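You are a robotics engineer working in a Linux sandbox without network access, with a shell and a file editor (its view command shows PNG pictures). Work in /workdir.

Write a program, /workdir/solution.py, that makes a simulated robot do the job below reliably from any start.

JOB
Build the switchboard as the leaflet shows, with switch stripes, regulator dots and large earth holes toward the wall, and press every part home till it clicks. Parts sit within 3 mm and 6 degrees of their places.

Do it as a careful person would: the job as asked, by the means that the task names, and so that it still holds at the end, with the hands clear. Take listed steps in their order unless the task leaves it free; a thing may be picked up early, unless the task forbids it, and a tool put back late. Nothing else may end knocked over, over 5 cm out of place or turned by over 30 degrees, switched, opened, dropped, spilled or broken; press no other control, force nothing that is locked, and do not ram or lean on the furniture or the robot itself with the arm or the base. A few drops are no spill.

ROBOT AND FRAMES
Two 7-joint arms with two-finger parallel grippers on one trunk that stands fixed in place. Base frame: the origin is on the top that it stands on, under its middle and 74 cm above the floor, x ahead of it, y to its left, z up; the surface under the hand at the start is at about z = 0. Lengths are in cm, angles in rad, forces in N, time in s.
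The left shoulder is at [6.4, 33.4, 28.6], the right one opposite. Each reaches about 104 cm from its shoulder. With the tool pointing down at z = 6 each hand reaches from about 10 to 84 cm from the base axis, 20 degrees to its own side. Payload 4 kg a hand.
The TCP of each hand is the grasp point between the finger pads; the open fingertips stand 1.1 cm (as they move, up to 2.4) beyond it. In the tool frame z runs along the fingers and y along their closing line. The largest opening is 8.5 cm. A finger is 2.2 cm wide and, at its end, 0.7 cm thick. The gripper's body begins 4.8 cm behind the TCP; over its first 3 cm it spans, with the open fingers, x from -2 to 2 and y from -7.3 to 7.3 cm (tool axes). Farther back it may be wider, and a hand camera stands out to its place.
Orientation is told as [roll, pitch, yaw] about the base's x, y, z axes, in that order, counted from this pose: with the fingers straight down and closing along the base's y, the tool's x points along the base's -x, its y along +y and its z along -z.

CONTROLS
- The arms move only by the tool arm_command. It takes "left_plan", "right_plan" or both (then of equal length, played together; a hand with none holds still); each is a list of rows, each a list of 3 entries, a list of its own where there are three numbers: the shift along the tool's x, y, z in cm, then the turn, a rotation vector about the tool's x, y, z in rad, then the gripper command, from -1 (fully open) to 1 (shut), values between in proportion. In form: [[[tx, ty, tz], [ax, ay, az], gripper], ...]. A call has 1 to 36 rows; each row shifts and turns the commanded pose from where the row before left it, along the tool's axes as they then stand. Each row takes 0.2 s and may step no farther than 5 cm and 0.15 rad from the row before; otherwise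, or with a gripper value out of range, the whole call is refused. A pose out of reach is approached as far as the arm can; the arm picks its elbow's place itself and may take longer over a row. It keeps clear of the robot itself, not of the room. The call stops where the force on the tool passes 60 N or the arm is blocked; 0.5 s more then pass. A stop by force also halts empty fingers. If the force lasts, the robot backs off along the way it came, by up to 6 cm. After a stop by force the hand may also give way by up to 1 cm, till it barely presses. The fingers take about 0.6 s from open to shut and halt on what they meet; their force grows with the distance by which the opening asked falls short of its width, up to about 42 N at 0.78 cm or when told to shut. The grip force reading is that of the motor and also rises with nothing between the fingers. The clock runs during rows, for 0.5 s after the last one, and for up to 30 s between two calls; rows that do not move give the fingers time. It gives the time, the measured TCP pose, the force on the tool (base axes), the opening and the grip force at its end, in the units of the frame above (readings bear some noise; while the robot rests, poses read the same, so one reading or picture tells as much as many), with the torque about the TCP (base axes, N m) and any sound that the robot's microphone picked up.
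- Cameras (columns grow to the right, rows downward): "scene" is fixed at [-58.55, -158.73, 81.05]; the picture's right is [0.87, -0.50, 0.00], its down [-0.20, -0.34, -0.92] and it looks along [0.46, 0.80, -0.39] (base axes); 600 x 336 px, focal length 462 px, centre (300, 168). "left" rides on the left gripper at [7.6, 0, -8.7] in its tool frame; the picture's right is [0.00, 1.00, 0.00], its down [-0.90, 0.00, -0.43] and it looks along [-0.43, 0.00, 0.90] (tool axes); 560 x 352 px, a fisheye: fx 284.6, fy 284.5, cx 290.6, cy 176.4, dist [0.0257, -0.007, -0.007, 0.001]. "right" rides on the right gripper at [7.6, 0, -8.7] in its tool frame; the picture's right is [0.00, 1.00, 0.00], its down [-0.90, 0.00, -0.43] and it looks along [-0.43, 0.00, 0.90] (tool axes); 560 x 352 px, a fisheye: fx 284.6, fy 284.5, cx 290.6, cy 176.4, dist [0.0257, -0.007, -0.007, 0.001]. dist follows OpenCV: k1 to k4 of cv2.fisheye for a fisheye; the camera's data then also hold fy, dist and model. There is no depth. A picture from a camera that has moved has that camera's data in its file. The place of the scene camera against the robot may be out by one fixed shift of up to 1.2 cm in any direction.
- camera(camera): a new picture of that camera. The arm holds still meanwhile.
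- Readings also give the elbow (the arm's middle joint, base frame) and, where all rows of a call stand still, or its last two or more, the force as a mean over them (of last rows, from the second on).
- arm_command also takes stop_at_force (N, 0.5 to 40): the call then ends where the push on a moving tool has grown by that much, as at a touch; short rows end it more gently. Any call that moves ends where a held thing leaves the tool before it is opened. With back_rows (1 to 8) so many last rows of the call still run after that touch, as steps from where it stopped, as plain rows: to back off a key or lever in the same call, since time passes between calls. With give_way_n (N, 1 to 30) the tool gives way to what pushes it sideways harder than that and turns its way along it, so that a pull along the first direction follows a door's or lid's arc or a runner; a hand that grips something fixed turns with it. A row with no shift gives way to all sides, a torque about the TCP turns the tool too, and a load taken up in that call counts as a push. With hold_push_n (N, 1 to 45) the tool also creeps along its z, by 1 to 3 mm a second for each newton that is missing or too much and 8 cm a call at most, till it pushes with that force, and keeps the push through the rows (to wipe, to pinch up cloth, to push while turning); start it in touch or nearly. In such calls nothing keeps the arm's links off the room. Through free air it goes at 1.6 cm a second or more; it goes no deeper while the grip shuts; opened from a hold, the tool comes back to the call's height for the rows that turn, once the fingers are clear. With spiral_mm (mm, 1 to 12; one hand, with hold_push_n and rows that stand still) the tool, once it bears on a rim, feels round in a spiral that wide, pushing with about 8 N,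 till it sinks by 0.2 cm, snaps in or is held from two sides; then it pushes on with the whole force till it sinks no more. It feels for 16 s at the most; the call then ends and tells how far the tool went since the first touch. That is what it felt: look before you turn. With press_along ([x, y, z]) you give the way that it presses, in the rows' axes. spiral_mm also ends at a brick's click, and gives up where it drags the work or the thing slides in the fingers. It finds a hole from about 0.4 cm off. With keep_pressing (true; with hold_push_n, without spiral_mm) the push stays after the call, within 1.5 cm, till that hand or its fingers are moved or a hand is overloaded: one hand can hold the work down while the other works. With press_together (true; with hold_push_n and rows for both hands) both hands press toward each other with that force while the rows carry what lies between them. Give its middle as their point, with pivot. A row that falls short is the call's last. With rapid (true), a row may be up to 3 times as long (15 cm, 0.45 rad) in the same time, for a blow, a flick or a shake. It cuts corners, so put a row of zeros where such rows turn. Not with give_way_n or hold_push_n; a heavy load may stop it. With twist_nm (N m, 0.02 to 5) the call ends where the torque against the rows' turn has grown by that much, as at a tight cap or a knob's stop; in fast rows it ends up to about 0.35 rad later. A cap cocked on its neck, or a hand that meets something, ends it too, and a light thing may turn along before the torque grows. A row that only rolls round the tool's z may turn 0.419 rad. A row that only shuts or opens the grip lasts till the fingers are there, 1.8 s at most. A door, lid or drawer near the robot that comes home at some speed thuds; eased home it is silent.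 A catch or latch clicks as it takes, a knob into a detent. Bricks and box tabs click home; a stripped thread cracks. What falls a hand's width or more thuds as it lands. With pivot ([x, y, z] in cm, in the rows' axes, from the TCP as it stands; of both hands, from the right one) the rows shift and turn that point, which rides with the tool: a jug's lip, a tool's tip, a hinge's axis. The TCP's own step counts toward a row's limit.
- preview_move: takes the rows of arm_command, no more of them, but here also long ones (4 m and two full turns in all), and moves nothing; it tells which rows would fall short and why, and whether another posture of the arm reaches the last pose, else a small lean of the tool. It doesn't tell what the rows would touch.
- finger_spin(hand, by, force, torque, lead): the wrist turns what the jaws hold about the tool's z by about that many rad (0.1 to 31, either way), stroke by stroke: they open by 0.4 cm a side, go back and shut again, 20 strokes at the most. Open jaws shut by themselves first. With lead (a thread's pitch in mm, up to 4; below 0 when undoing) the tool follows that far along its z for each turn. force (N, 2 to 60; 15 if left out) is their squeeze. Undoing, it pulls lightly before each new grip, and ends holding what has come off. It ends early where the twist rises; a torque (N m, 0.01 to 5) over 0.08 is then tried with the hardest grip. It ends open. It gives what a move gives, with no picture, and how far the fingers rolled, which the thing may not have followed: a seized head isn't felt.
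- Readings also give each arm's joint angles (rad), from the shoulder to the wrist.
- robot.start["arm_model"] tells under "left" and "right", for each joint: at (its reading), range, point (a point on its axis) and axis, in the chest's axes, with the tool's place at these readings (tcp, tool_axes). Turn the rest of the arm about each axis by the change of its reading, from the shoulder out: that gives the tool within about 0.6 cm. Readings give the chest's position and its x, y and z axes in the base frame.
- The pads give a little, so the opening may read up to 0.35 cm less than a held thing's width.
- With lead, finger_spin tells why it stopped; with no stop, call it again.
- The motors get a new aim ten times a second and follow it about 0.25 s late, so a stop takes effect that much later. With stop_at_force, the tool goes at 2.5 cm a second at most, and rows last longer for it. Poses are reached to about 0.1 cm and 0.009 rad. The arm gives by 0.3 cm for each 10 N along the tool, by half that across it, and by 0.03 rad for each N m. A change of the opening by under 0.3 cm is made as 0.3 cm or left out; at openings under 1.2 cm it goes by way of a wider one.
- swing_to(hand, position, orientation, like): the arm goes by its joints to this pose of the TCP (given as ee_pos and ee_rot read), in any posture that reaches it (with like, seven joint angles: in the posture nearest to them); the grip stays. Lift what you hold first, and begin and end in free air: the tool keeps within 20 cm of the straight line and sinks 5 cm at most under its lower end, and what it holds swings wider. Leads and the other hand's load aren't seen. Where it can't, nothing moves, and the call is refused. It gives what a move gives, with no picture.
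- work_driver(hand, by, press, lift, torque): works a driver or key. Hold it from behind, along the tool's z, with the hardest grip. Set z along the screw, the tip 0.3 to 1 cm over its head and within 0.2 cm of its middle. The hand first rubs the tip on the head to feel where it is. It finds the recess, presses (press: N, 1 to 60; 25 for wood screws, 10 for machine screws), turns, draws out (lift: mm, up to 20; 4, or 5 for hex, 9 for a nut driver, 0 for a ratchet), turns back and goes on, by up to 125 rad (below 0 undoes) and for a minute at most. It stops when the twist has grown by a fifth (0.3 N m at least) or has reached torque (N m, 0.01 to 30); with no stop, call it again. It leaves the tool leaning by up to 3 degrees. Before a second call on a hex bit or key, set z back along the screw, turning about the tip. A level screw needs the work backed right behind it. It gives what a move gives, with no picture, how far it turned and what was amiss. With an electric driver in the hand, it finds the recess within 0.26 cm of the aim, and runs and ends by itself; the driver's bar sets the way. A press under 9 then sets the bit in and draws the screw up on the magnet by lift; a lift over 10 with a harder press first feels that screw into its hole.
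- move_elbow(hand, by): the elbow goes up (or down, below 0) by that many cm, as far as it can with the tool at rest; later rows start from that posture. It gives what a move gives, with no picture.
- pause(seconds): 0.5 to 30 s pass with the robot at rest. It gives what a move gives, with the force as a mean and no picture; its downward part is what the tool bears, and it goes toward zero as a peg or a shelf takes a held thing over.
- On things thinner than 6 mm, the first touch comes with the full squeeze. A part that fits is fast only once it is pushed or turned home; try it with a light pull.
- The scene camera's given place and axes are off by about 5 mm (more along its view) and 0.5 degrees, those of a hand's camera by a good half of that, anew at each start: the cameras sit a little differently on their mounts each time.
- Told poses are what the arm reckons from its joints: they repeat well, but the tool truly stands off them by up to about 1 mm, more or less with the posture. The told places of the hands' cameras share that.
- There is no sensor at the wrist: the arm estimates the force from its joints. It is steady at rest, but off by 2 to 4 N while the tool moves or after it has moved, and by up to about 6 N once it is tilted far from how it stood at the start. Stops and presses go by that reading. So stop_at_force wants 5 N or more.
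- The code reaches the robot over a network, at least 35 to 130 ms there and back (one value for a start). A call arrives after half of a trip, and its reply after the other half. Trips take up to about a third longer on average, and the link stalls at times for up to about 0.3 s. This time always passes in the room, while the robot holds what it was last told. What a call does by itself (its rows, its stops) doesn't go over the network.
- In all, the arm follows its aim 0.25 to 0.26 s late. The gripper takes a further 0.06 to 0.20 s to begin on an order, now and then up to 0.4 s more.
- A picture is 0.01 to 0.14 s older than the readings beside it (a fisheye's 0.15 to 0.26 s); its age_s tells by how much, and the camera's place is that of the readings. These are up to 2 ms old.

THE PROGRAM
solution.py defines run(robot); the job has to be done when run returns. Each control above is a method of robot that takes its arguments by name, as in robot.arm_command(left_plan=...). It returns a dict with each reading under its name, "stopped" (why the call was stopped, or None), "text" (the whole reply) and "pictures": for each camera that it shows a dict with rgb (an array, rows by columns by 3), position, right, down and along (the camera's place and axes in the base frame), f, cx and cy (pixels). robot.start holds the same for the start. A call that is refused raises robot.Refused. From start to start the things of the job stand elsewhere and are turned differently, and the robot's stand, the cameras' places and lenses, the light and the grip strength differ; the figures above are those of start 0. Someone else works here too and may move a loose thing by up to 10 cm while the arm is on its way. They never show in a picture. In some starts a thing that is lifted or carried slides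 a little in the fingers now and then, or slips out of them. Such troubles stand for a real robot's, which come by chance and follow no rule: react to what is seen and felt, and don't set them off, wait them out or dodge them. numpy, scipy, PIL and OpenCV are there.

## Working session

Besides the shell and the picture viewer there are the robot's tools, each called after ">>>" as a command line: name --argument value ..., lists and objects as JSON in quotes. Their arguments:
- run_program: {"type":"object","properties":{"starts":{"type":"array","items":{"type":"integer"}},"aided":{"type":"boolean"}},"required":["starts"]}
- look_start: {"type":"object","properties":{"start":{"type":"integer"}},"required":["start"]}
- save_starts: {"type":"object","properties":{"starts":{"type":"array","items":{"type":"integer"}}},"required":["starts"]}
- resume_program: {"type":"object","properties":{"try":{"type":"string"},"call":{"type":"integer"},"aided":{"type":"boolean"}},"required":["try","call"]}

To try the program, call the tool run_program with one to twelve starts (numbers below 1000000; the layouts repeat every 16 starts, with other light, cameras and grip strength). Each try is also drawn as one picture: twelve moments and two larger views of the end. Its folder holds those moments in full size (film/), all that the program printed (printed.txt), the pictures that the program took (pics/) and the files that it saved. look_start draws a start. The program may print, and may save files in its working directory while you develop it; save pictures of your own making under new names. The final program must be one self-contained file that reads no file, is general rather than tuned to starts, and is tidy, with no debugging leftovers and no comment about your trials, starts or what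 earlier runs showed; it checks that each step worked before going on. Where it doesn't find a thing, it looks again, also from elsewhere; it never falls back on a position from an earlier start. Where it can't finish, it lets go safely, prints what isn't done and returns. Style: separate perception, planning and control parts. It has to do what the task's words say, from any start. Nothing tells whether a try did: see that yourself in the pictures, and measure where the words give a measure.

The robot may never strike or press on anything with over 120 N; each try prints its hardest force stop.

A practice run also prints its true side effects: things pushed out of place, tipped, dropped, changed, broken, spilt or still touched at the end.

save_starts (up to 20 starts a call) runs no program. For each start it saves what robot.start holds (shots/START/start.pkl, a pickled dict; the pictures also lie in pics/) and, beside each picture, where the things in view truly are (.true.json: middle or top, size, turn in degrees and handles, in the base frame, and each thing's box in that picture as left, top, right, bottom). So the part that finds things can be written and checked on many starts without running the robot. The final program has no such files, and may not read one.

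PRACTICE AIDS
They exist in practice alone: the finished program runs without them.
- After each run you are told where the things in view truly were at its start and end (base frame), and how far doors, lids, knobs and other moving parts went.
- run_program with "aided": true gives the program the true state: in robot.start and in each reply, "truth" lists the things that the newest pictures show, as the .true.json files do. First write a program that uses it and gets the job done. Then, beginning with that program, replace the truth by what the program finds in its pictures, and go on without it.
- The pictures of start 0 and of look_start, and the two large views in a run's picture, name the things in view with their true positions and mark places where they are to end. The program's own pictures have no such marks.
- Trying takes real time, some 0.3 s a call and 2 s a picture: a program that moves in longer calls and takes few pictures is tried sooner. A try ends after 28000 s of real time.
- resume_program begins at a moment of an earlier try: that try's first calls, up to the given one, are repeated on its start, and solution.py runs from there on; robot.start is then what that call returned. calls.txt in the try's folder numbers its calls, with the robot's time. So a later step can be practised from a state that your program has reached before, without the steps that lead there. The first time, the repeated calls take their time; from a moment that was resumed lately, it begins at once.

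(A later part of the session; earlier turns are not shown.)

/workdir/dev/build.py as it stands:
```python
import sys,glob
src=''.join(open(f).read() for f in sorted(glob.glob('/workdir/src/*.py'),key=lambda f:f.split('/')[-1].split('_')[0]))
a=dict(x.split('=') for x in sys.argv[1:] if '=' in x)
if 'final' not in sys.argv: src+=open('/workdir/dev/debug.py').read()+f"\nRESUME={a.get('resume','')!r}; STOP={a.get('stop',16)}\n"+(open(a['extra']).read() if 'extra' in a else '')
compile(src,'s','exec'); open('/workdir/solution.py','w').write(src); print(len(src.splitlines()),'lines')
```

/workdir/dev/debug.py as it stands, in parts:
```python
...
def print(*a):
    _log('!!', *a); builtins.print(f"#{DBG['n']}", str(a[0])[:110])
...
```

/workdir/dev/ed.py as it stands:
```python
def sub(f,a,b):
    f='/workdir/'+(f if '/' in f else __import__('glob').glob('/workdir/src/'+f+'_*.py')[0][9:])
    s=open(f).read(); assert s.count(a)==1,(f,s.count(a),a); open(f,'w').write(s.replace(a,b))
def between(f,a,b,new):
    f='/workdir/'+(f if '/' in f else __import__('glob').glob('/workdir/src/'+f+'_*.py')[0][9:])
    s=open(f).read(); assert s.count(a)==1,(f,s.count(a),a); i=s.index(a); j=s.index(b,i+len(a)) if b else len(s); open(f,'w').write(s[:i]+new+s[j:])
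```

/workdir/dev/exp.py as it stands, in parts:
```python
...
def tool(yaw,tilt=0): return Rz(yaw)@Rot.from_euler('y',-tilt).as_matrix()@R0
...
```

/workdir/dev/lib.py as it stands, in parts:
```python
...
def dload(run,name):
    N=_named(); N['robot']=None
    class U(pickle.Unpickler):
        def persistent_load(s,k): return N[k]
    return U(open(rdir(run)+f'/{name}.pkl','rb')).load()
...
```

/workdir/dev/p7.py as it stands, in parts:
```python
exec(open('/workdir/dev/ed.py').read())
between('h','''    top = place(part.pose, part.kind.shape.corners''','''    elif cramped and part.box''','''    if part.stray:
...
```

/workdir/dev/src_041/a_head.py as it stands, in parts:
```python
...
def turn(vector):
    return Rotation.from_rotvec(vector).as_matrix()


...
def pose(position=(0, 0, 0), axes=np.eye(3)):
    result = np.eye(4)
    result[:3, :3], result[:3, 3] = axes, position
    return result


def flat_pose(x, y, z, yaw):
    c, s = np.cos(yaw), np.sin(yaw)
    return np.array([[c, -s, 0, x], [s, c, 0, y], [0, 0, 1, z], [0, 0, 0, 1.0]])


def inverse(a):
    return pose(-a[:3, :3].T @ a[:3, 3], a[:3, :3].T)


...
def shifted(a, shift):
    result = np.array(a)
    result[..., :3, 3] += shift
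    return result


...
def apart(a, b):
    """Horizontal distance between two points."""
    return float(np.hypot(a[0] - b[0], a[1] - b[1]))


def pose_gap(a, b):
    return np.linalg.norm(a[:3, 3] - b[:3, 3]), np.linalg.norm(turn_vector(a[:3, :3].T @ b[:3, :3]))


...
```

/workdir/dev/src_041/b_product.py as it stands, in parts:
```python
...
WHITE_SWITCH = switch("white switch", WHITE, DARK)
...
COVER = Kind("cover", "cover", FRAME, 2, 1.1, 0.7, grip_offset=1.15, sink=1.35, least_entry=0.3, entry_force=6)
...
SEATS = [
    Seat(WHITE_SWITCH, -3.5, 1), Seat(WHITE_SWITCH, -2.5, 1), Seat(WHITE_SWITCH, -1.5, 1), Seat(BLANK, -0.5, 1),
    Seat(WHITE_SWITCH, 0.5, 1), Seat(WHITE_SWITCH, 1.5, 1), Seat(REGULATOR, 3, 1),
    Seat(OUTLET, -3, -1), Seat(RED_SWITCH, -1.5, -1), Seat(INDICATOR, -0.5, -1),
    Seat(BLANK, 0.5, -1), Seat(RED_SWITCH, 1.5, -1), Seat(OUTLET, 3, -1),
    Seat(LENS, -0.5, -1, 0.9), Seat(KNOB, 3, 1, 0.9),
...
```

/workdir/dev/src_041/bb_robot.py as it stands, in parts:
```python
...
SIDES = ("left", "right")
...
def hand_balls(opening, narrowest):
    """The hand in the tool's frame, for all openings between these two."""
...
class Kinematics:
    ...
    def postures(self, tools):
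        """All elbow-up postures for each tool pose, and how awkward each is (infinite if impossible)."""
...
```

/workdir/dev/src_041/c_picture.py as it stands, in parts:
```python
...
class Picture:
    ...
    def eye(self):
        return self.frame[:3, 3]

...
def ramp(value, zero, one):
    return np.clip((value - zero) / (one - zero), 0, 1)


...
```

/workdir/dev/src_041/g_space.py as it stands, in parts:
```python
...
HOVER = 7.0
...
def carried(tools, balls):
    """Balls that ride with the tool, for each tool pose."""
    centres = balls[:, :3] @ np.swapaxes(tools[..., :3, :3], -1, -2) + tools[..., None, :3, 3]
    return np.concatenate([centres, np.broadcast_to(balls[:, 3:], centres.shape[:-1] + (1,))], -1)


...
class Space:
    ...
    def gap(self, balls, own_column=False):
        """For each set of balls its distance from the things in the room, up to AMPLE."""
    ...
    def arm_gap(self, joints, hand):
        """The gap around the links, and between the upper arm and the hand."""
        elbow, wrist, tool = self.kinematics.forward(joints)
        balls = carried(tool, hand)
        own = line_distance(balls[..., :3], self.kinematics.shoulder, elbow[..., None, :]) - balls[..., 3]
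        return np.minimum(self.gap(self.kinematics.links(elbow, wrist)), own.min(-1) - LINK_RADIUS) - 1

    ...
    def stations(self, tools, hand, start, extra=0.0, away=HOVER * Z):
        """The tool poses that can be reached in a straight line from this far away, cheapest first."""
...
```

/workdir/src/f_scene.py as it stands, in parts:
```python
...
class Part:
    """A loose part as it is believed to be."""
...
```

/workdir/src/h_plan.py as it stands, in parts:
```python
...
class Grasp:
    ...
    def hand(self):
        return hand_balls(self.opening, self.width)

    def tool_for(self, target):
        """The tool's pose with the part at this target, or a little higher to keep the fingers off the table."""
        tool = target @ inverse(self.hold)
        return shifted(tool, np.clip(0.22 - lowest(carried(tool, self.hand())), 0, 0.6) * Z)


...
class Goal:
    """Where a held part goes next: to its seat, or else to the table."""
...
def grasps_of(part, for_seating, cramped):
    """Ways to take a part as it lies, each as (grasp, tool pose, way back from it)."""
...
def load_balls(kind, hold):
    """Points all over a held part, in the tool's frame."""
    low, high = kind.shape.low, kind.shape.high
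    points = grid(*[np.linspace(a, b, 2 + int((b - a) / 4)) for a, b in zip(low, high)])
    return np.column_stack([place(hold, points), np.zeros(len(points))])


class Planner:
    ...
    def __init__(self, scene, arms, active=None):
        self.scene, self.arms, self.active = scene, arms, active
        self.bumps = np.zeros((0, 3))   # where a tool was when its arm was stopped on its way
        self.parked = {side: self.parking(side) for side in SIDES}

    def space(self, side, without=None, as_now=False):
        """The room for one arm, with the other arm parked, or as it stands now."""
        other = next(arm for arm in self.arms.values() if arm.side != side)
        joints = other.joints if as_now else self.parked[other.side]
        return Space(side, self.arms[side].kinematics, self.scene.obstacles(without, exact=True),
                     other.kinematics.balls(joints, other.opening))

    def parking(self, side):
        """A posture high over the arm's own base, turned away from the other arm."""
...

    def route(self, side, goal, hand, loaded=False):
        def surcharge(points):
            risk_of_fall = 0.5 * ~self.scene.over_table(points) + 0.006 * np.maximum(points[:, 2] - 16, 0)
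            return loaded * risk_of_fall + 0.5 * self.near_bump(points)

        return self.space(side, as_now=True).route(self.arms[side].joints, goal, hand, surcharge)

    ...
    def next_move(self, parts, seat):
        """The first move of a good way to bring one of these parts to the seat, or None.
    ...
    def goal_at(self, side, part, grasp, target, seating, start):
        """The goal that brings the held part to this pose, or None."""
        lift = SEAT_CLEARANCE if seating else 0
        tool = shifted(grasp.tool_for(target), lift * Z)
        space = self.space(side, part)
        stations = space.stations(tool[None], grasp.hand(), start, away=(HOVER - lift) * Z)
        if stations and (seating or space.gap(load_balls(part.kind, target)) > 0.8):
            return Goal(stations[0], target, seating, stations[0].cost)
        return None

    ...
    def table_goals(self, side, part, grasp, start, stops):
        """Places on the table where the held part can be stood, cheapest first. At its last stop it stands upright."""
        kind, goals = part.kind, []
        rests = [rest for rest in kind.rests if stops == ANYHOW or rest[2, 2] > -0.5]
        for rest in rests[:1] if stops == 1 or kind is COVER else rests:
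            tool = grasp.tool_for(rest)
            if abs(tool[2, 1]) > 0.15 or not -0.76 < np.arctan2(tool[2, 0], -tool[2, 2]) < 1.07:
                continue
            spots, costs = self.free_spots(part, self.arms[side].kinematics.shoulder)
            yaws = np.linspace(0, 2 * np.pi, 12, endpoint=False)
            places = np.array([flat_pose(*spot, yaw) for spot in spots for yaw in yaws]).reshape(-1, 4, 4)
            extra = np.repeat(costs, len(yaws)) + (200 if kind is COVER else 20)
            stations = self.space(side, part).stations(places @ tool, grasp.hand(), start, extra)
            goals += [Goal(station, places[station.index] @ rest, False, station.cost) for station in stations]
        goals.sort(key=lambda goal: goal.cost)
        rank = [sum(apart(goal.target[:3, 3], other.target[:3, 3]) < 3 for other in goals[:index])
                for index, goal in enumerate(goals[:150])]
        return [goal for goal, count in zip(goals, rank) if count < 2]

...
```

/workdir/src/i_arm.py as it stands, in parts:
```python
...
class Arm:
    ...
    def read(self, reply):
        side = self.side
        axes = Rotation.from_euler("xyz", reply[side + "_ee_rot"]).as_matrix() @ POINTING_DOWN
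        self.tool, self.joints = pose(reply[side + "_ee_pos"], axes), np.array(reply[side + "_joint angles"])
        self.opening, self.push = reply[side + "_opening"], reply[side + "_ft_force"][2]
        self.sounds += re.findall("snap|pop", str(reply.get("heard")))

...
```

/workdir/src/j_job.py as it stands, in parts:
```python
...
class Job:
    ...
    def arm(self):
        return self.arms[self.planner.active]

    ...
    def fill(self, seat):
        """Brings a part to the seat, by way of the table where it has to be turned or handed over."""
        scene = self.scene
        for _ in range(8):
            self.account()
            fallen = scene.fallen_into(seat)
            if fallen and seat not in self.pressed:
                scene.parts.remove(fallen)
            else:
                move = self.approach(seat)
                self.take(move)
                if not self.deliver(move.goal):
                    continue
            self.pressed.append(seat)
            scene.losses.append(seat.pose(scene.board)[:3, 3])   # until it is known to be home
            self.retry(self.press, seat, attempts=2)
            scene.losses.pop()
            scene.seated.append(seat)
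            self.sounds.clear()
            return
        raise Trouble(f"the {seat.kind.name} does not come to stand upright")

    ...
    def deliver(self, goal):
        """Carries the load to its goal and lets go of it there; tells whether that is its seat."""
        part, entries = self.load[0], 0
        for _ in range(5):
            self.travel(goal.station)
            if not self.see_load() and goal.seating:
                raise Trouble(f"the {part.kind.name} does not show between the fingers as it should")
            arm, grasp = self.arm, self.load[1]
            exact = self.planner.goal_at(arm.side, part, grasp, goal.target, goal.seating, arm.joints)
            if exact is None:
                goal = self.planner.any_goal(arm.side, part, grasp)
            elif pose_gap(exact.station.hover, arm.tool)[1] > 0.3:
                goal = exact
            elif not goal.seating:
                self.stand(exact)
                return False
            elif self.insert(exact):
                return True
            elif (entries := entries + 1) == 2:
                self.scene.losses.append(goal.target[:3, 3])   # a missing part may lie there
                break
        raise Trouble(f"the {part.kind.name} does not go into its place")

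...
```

View /workdir/v/a.png

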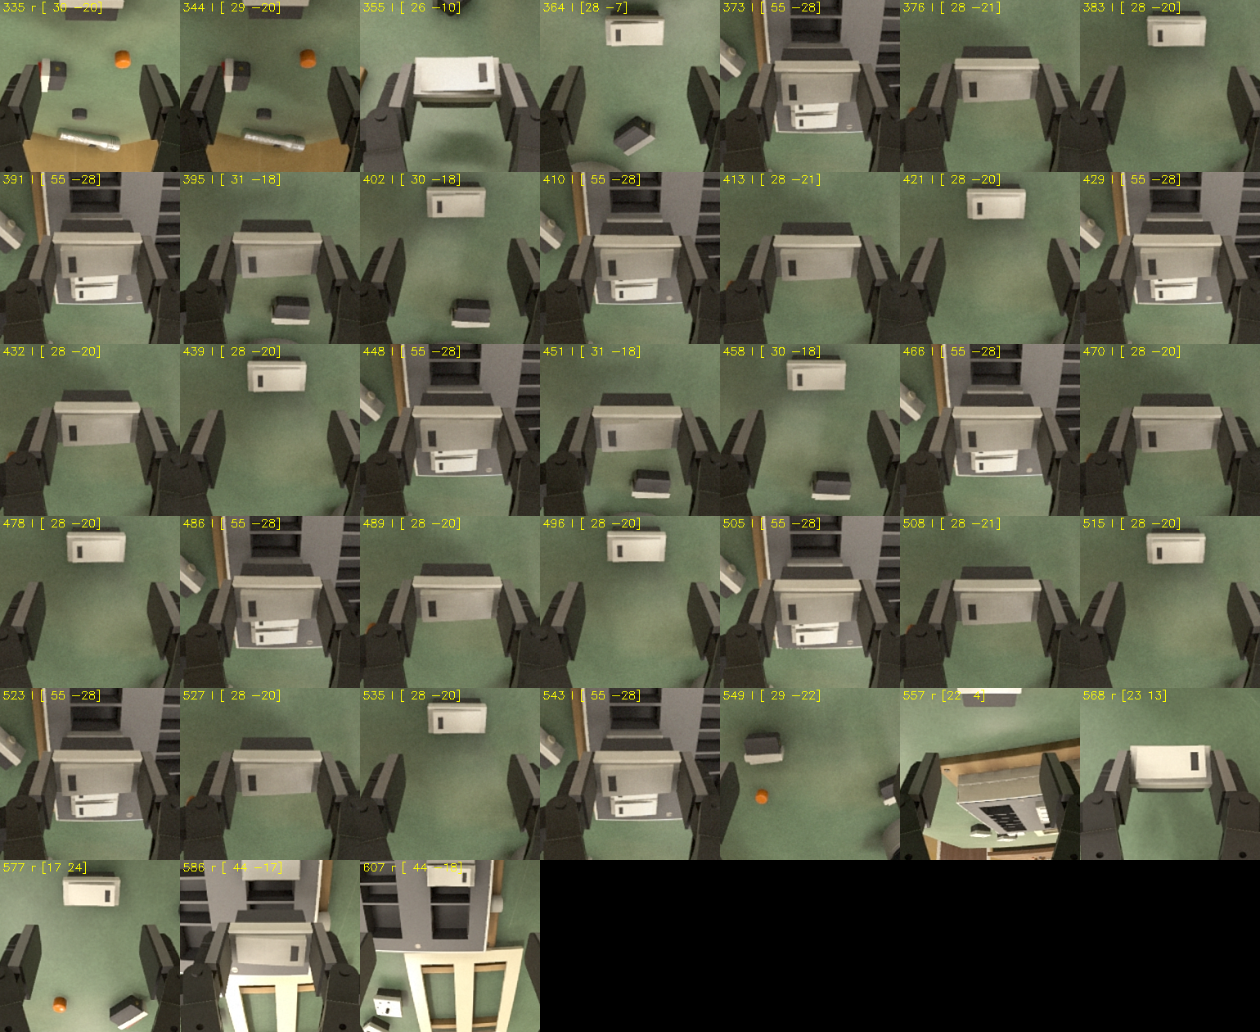

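```bash
cd /workdir && cat > dev/t_loop.py <<'EOF'
exec(open('/workdir/dev/lib.py').read())
job,n,i=dload((41,99),'s0248'); sc=job.scene; pl=job.planner; seat=SEATS[4]
if not hasattr(pl,'visits'): pl.visits=[]
j=json.load(open('runs/047_start115/pics/391_left.json')); arm=job.arms['left']
fr=np.eye(4); fr[:3,:3]=np.array([j['right'],j['down'],j['along']]).T; fr[:3,3]=j['position']; tool=fr@inverse(arm.camera)
print('tool',tool[:3,3],'z',tool[:3,2],'x',tool[:3,0])
sp=pl.space('left'); hand=hand_balls(5.8,4.5); home=seat.pose(sc.boards['left'])
part=Part(WHITE_SWITCH,flat_pose(24,-14,0,0.3)@WHITE_SWITCH.rests[0],{WHITE_SWITCH:0.})
for g,t,a in grasps_of(part,True,False):
    T=shifted(g.tool_for(home),3*Z)
    if pose_gap(T,tool)[1]<0.08:
        for d in [(0,0,0),(.01,0,0),(-.01,0,0),(0,.012,0),(0,-.012,0),(0,0,.01),(0,0,-.01)]:
            T2=T@pose((0,0,0),turn(np.array(d,float))); (q,c),(q2,c2)=arm.kinematics.postures(T2[None]),arm.kinematics.postures(shifted(T2,4*Z)[None])
            c=np.maximum(c,c2)[0]; k=np.argsort(c)[:3]
            print(d,'cost',c[k],'hand gap',sp.gap(carried(T2,hand),True).round(2),'arm gap',sp.arm_gap(q[0][k],hand),len(sp.stations(T2[None],hand,arm.joints,away=4*Z)),q[0][k[0]])
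print(arm.kinematics.limits)
EOF
python dev/t_loop.py; sed -n '/def postures/,/^    def /p' src/bb_robot.py
```

```text
tool [ 49.37 -22.88  14.1 ] z [-0. -0. -1.] x [ 0.7  -0.71 -0.  ]
(0, 0, 0) cost [4.86 5.61 5.89] hand gap 1.89 arm gap [3. 3. 3.] 1 [ 0.91  1.21  0.    0.43  0.    1.5  -0.13]
(0.01, 0, 0) cost [4.93 5.69 6.55] hand gap 1.93 arm gap [3. 3. 3.] 1 [ 0.92  1.21  0.    0.43  0.01  1.5  -0.13]
(-0.01, 0, 0) cost [4.78 5.54 5.81] hand gap 1.86 arm gap [3. 3. 3.] 1 [ 0.91  1.21  0.    0.44 -0.01  1.49 -0.12]
(0, 0.012, 0) cost [4.21 4.96 5.23] hand gap 1.88 arm gap [3. 3. 3.] 1 [ 0.91  1.19  0.    0.48  0.    1.46 -0.13]
(0, -0.012, 0) cost [inf inf inf] hand gap 1.91 arm gap [3. 3. 3.] 0 [ 0.91  1.23  0.    0.38 -0.    1.54 -0.13]
(0, 0, 0.01) cost [4.86 5.61 5.89] hand gap 1.9 arm gap [3. 3. 3.] 1 [ 0.91  1.21  0.    0.43  0.    1.5  -0.12]
(0, 0, -0.01) cost [4.86 5.62 5.89] hand gap 1.89 arm gap [3. 3. 3.] 1 [ 0.91  1.21  0.    0.43  0.    1.5  -0.14]
[[-3.05 -2.2  -3.05  0.03 -3.05 -2.04 -3.05]
 [ 3.05  2.2   3.05  2.53  3.05  2.04  3.05]]
    def postures(self, tools):
        """All elbow-up postures for each tool pose, and how awkward each is (infinite if impossible)."""
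        (_, first, upper), (_, second, lower), swivel = self.upper_arm, self.forearm, self.SWIVELS
        hand = tools[:, None, :3, :3] @ self.tool_axes.T
        wrist = tools[:, None, :3, 3] - hand[..., 2] * self.hand_length - self.shoulder
        excess = (wrist ** 2).sum(-1) - self.upper_arm @ self.upper_arm - self.forearm @ self.forearm
        with np.errstate(invalid="ignore", divide="ignore"):
            a, b = 2 * upper * lower, 2 * first * lower * np.sin(swivel)
            bend = np.arctan2(b, a) + np.arccos((excess - 2 * first * second * np.cos(swivel)) / np.hypot(a, b))
            local = self.upper_arm + chain([swivel, bend]) @ self.forearm
            radius = np.hypot(wrist[..., 0], wrist[..., 1])
            heading = np.arctan2(wrist[..., 1], wrist[..., 0]) - np.arcsin(local[..., 1] / radius)
            lean = (np.arctan2(np.sqrt(radius ** 2 - local[..., 1] ** 2), wrist[..., 2])
                    - np.arctan2(local[..., 0], local[..., 2]))
            rest = np.swapaxes(chain([heading, lean, swivel, bend]), -1, -2) @ hand
            angles = np.stack(np.broadcast_arrays(
                heading, lean, swivel, bend, np.arctan2(rest[..., 1, 2], rest[..., 0, 2]),
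                np.arccos(np.clip(rest[..., 2, 2], -1, 1)), np.arctan2(rest[..., 2, 1], -rest[..., 2, 0])), -1)
        flipped = angles * [1, 1, 1, 1, 1, -1, 1] + np.array([0, 0, 0, 0, np.pi, 0, np.pi])
        joints = np.nan_to_num(wrapped(np.concatenate([angles, flipped], 1)) * self.signs, nan=np.pi)
        room = np.minimum(joints - self.limits[0], self.limits[1] - joints).min(-1)
        size = np.abs(joints)
        cost = 2 * size[..., 2] + 3 * ramp(room, 0.25, 0) + 5 * ramp(size[..., 3], 0.75, 0.3)
        cost += 3 * ramp(size[..., 4], 1.6, 3) + 3 * ramp(size[..., 0], 2.0, 3)
        return joints, np.where((room > 0.05) & (size[..., 3] > 0.3), cost, np.inf)


def swing_time(first, second):
    return 0.8 + 2.9 * np.abs(first - second).max(-1)
```

```bash
cd /workdir && cp -r src dev/src_047 && cat > /tmp/e3.py <<'EOF'
exec(open('/workdir/dev/ed.py').read())
sub('h','''        self.parked = {side: self.parking(side) for side in SIDES}

''','''        self.tried = []                 # the stations to which a part has been sent for the present seat
        self.parked = {side: self.parking(side) for side in SIDES}

''')
sub('h','''    def route(self, side, goal, hand, loaded=False):
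''','''    def staleness(self, side, tools):
        """For each tool pose, the cost of sending a part where that has not helped before."""
        gaps = [np.linalg.norm((tools - station.tool) * [7, 7, 7, 0.7], axis=(1, 2))
                for station in self.tried if station.side == side]
        return 35 * sum(gap < 1 for gap in gaps)

    def route(self, side, goal, hand, loaded=False):
''')
sub('h','''        stations = space.stations(tool[None], grasp.hand(), start, away=(HOVER - lift) * Z)
        if stations and (seating or space.gap(load_balls(part.kind, target)) > 0.8):
            return Goal(stations[0], target, seating, stations[0].cost)
''','''        stations = space.stations(tool[None], grasp.hand(), start, self.staleness(side, tool[None]), (HOVER - lift) * Z)
        if stations and (seating or space.gap(load_balls(part.kind, target)) > 0.8):
            stretch = ramp(abs(stations[0].joints[3]), 0.65, 0.45)  # a straight elbow leaves no reach for corrections
            return Goal(stations[0], target, seating, stations[0].cost + 40 * stretch)
''')
sub('h','''            extra = np.repeat(costs, len(yaws)) + (200 if kind is COVER else 20)
''','''            extra = np.repeat(costs, len(yaws)) + (200 if kind is COVER else 20) + self.staleness(side, places @ tool)
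''')
sub('j','''        part, entries = self.load[0], 0
''','''        part, entries = self.load[0], 0
        self.planner.tried.append(goal.station)
''')
sub('j','''            scene.seated.append(seat)
            self.sounds.clear()
''','''            scene.seated.append(seat)
            self.sounds.clear()
            self.planner.tried.clear()
''')
EOF
python /tmp/e3.py && awk 'length>120' src/*.py; cat > dev/t_loop2.py <<'EOF'
exec(open('/workdir/dev/lib.py').read())
job,n,i=dload((41,99),'s0248'); sc=job.scene; pl=job.planner; seat=SEATS[4]; pl.tried=[]; pl.active='left'
j=json.load(open('runs/047_start115/pics/395_left.json')); arm=job.arms['left']
fr=np.eye(4); fr[:3,:3]=np.array([j['right'],j['down'],j['along']]).T; fr[:3,3]=j['position']; tool=fr@inverse(arm.camera)
sc.parts=[p for p in sc.parts if apart(p.centre,tool[:3,3])>7]
part=Part(WHITE_SWITCH,flat_pose(*tool[:2,3],0,np.arctan2(tool[1,0],tool[0,0]))@WHITE_SWITCH.rests[0],{WHITE_SWITCH:0.}); sc.parts.append(part)
for k in range(6):
    m=pl.next_move([part],seat); s=m.goal.station
    print(k,m.pick.side,'seat' if m.goal.seating else m.goal.target[:2,3],'tilt',round(np.degrees(np.arctan2(s.tool[2,0],-s.tool[2,2]))),'elbow',round(s.joints[3],2),'cost',round(m.cost)); pl.tried.append(s)
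EOF
OMP_NUM_THREADS=1 python dev/t_loop2.py; head -30 dev/t_nolean.py
```

```text
0 right seat tilt 0 elbow 1.76 cost 27
1 right seat tilt 0 elbow 1.76 cost 36
2 right seat tilt 0 elbow 1.76 cost 62
3 right seat tilt 0 elbow 1.76 cost 71
4 left seat tilt 0 elbow 0.31 cost 71
5 left seat tilt 0 elbow 0.3 cost 79
exec(open('/workdir/dev/lib.py').read())
def tilt_of(T): return round(np.degrees(np.arctan2(T[2,0],-T[2,2])))


grow=float(sys.argv[1]); seed=int(sys.argv[2])
for L in map(int,sys.argv[3:]):
    r=(21,48+L) if L<4 else (22,48+L)
    f=sorted(glob.glob(rdir(r)+'/s0*.pkl'))[0]; job,n,i=dload(r,os.path.basename(f)[:-4]); S=job.scene; pl=job.planner; pl.bumps=np.zeros((0,3))
    rng=np.random.default_rng(seed*100+L); np.random.seed(seed)
    S.leaflet=replace(S.leaflet,half=S.leaflet.half+[grow-.2,grow,grow]); S.clutter=[replace(b,half=b.half+[grow,grow,0]) for b in S.clutter]
    S.wall=Box.between(S.ground,(-300,39,-50),(300,139,250))
    for p in S.parts:
        if p.kind is not COVER:
            c=p.centre; p.pose=pose(c+np.r_[rng.normal(0,.2,2),0])@flat_pose(0,0,0,rng.normal(0,.04))@pose(-c)@p.pose
    log=[]; t0=time.time(); moves=0
    def go(side,q,hand,loaded=False):
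        pl.arms[side].joints=pl.route(side,q,hand,loaded)[-1]
    try:
      for seat in SEATS:
        for k in range(5):
            c=[p for p in S.parts if p.kind is seat.kind]; c.sort(key=lambda p:(p.pose[2,2]<.9,apart(p.centre,S.board[:3,3])))
            if not c: log.append('unknown '+seat.kind.name); S.seated.append(seat); break
            m=pl.next_move(c,seat); p=m.part if m else c[0]
            if not m and (st:=pl.nudge_station(p)):
                w=(st.tool-st.hover)[:3,3]*[1,1,0]; n=np.linalg.norm(w); p.pose=shifted(p.pose,w/n*(4 if n<7 else 9)); log.append(f'nudge {p.kind.name}@{p.centre[:2].round()} {w[:2].round()} {st.cost:.0f}'); continue
            if not m: log.append(f'!!{seat.kind.name}@{p.centre.round()}'); S.parts.remove(p); S.seated.append(seat); break
            side=m.pick.side; moves+=1
            if side!=pl.active: go(pl.active,pl.parked[pl.active],hand_balls(8.5,0)); pl.active=side
            go(side,m.pick.joints,m.grasp.hand()); S.parts.remove(p)
            go(side,m.goal.station.joints,np.r_[m.grasp.hand(),load_balls(p.kind,m.grasp.hold)],True)
```

```bash
cd /workdir && sed -i 's/pl.bumps=np.zeros((0,3))$/pl.bumps=np.zeros((0,3)); pl.tried=[]/' dev/t_nolean.py && (OMP_NUM_THREADS=1 timeout 560 python dev/t_nolean.py 0.3 5 0 1 2 3 4 5 6 7 > /tmp/a.txt 2>&1 & OMP_NUM_THREADS=1 timeout 560 python dev/t_nolean.py 0.3 5 8 9 10 11 12 13 14 15 > /tmp/b.txt 2>&1; wait); cat /tmp/a.txt /tmp/b.txt | cut -c1-170; python dev/build.py final && cp solution.py dev/solution_048.py
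```

```text
0 31 19 s 
1 31 28 s 
2 31 14 s 
3 29 21 s 
4 26 9 s unknown outlet
5 31 20 s nudge red switch@[91. 26.] [5. 1.] 88
6 32 21 s 
7 29 20 s 
8 30 21 s 
9 27 21 s 
10 32 22 s r white switch@[ 58. -46.] t-10 l0>S(58/74) | r regulator@[ 42. -22.] t-10 l0>S(58/79) | r regulator grip@[ 54. -56.] t-10 l0>S(58/71) | l cover@[ 15. -20.] t-
11 31 23 s 
12 30 22 s 
13 31 16 s 
14 29 18 s 
15 30 15 s 
2748 lines
```

```bash
cd /workdir && cmp solution.py dev/solution_048.py && grep -c DBG solution.py; tail -12 solution.py
```

```text
0


def run(robot):
    np.random.seed(0)
    job = Job(robot)
    for step in (job.build, job.finish):
        try:
            step()
        except Exception as trouble:   # whatever ends the work, the hands still have to let go and clear off
            print(f"Stopped, since {trouble}.")
    undone = [seat.kind.name for seat in SEATS if job.scene is None or seat not in job.scene.seated]
    print("Not fitted: " + ", ".join(undone) if undone else "The switchboard is built.")
```

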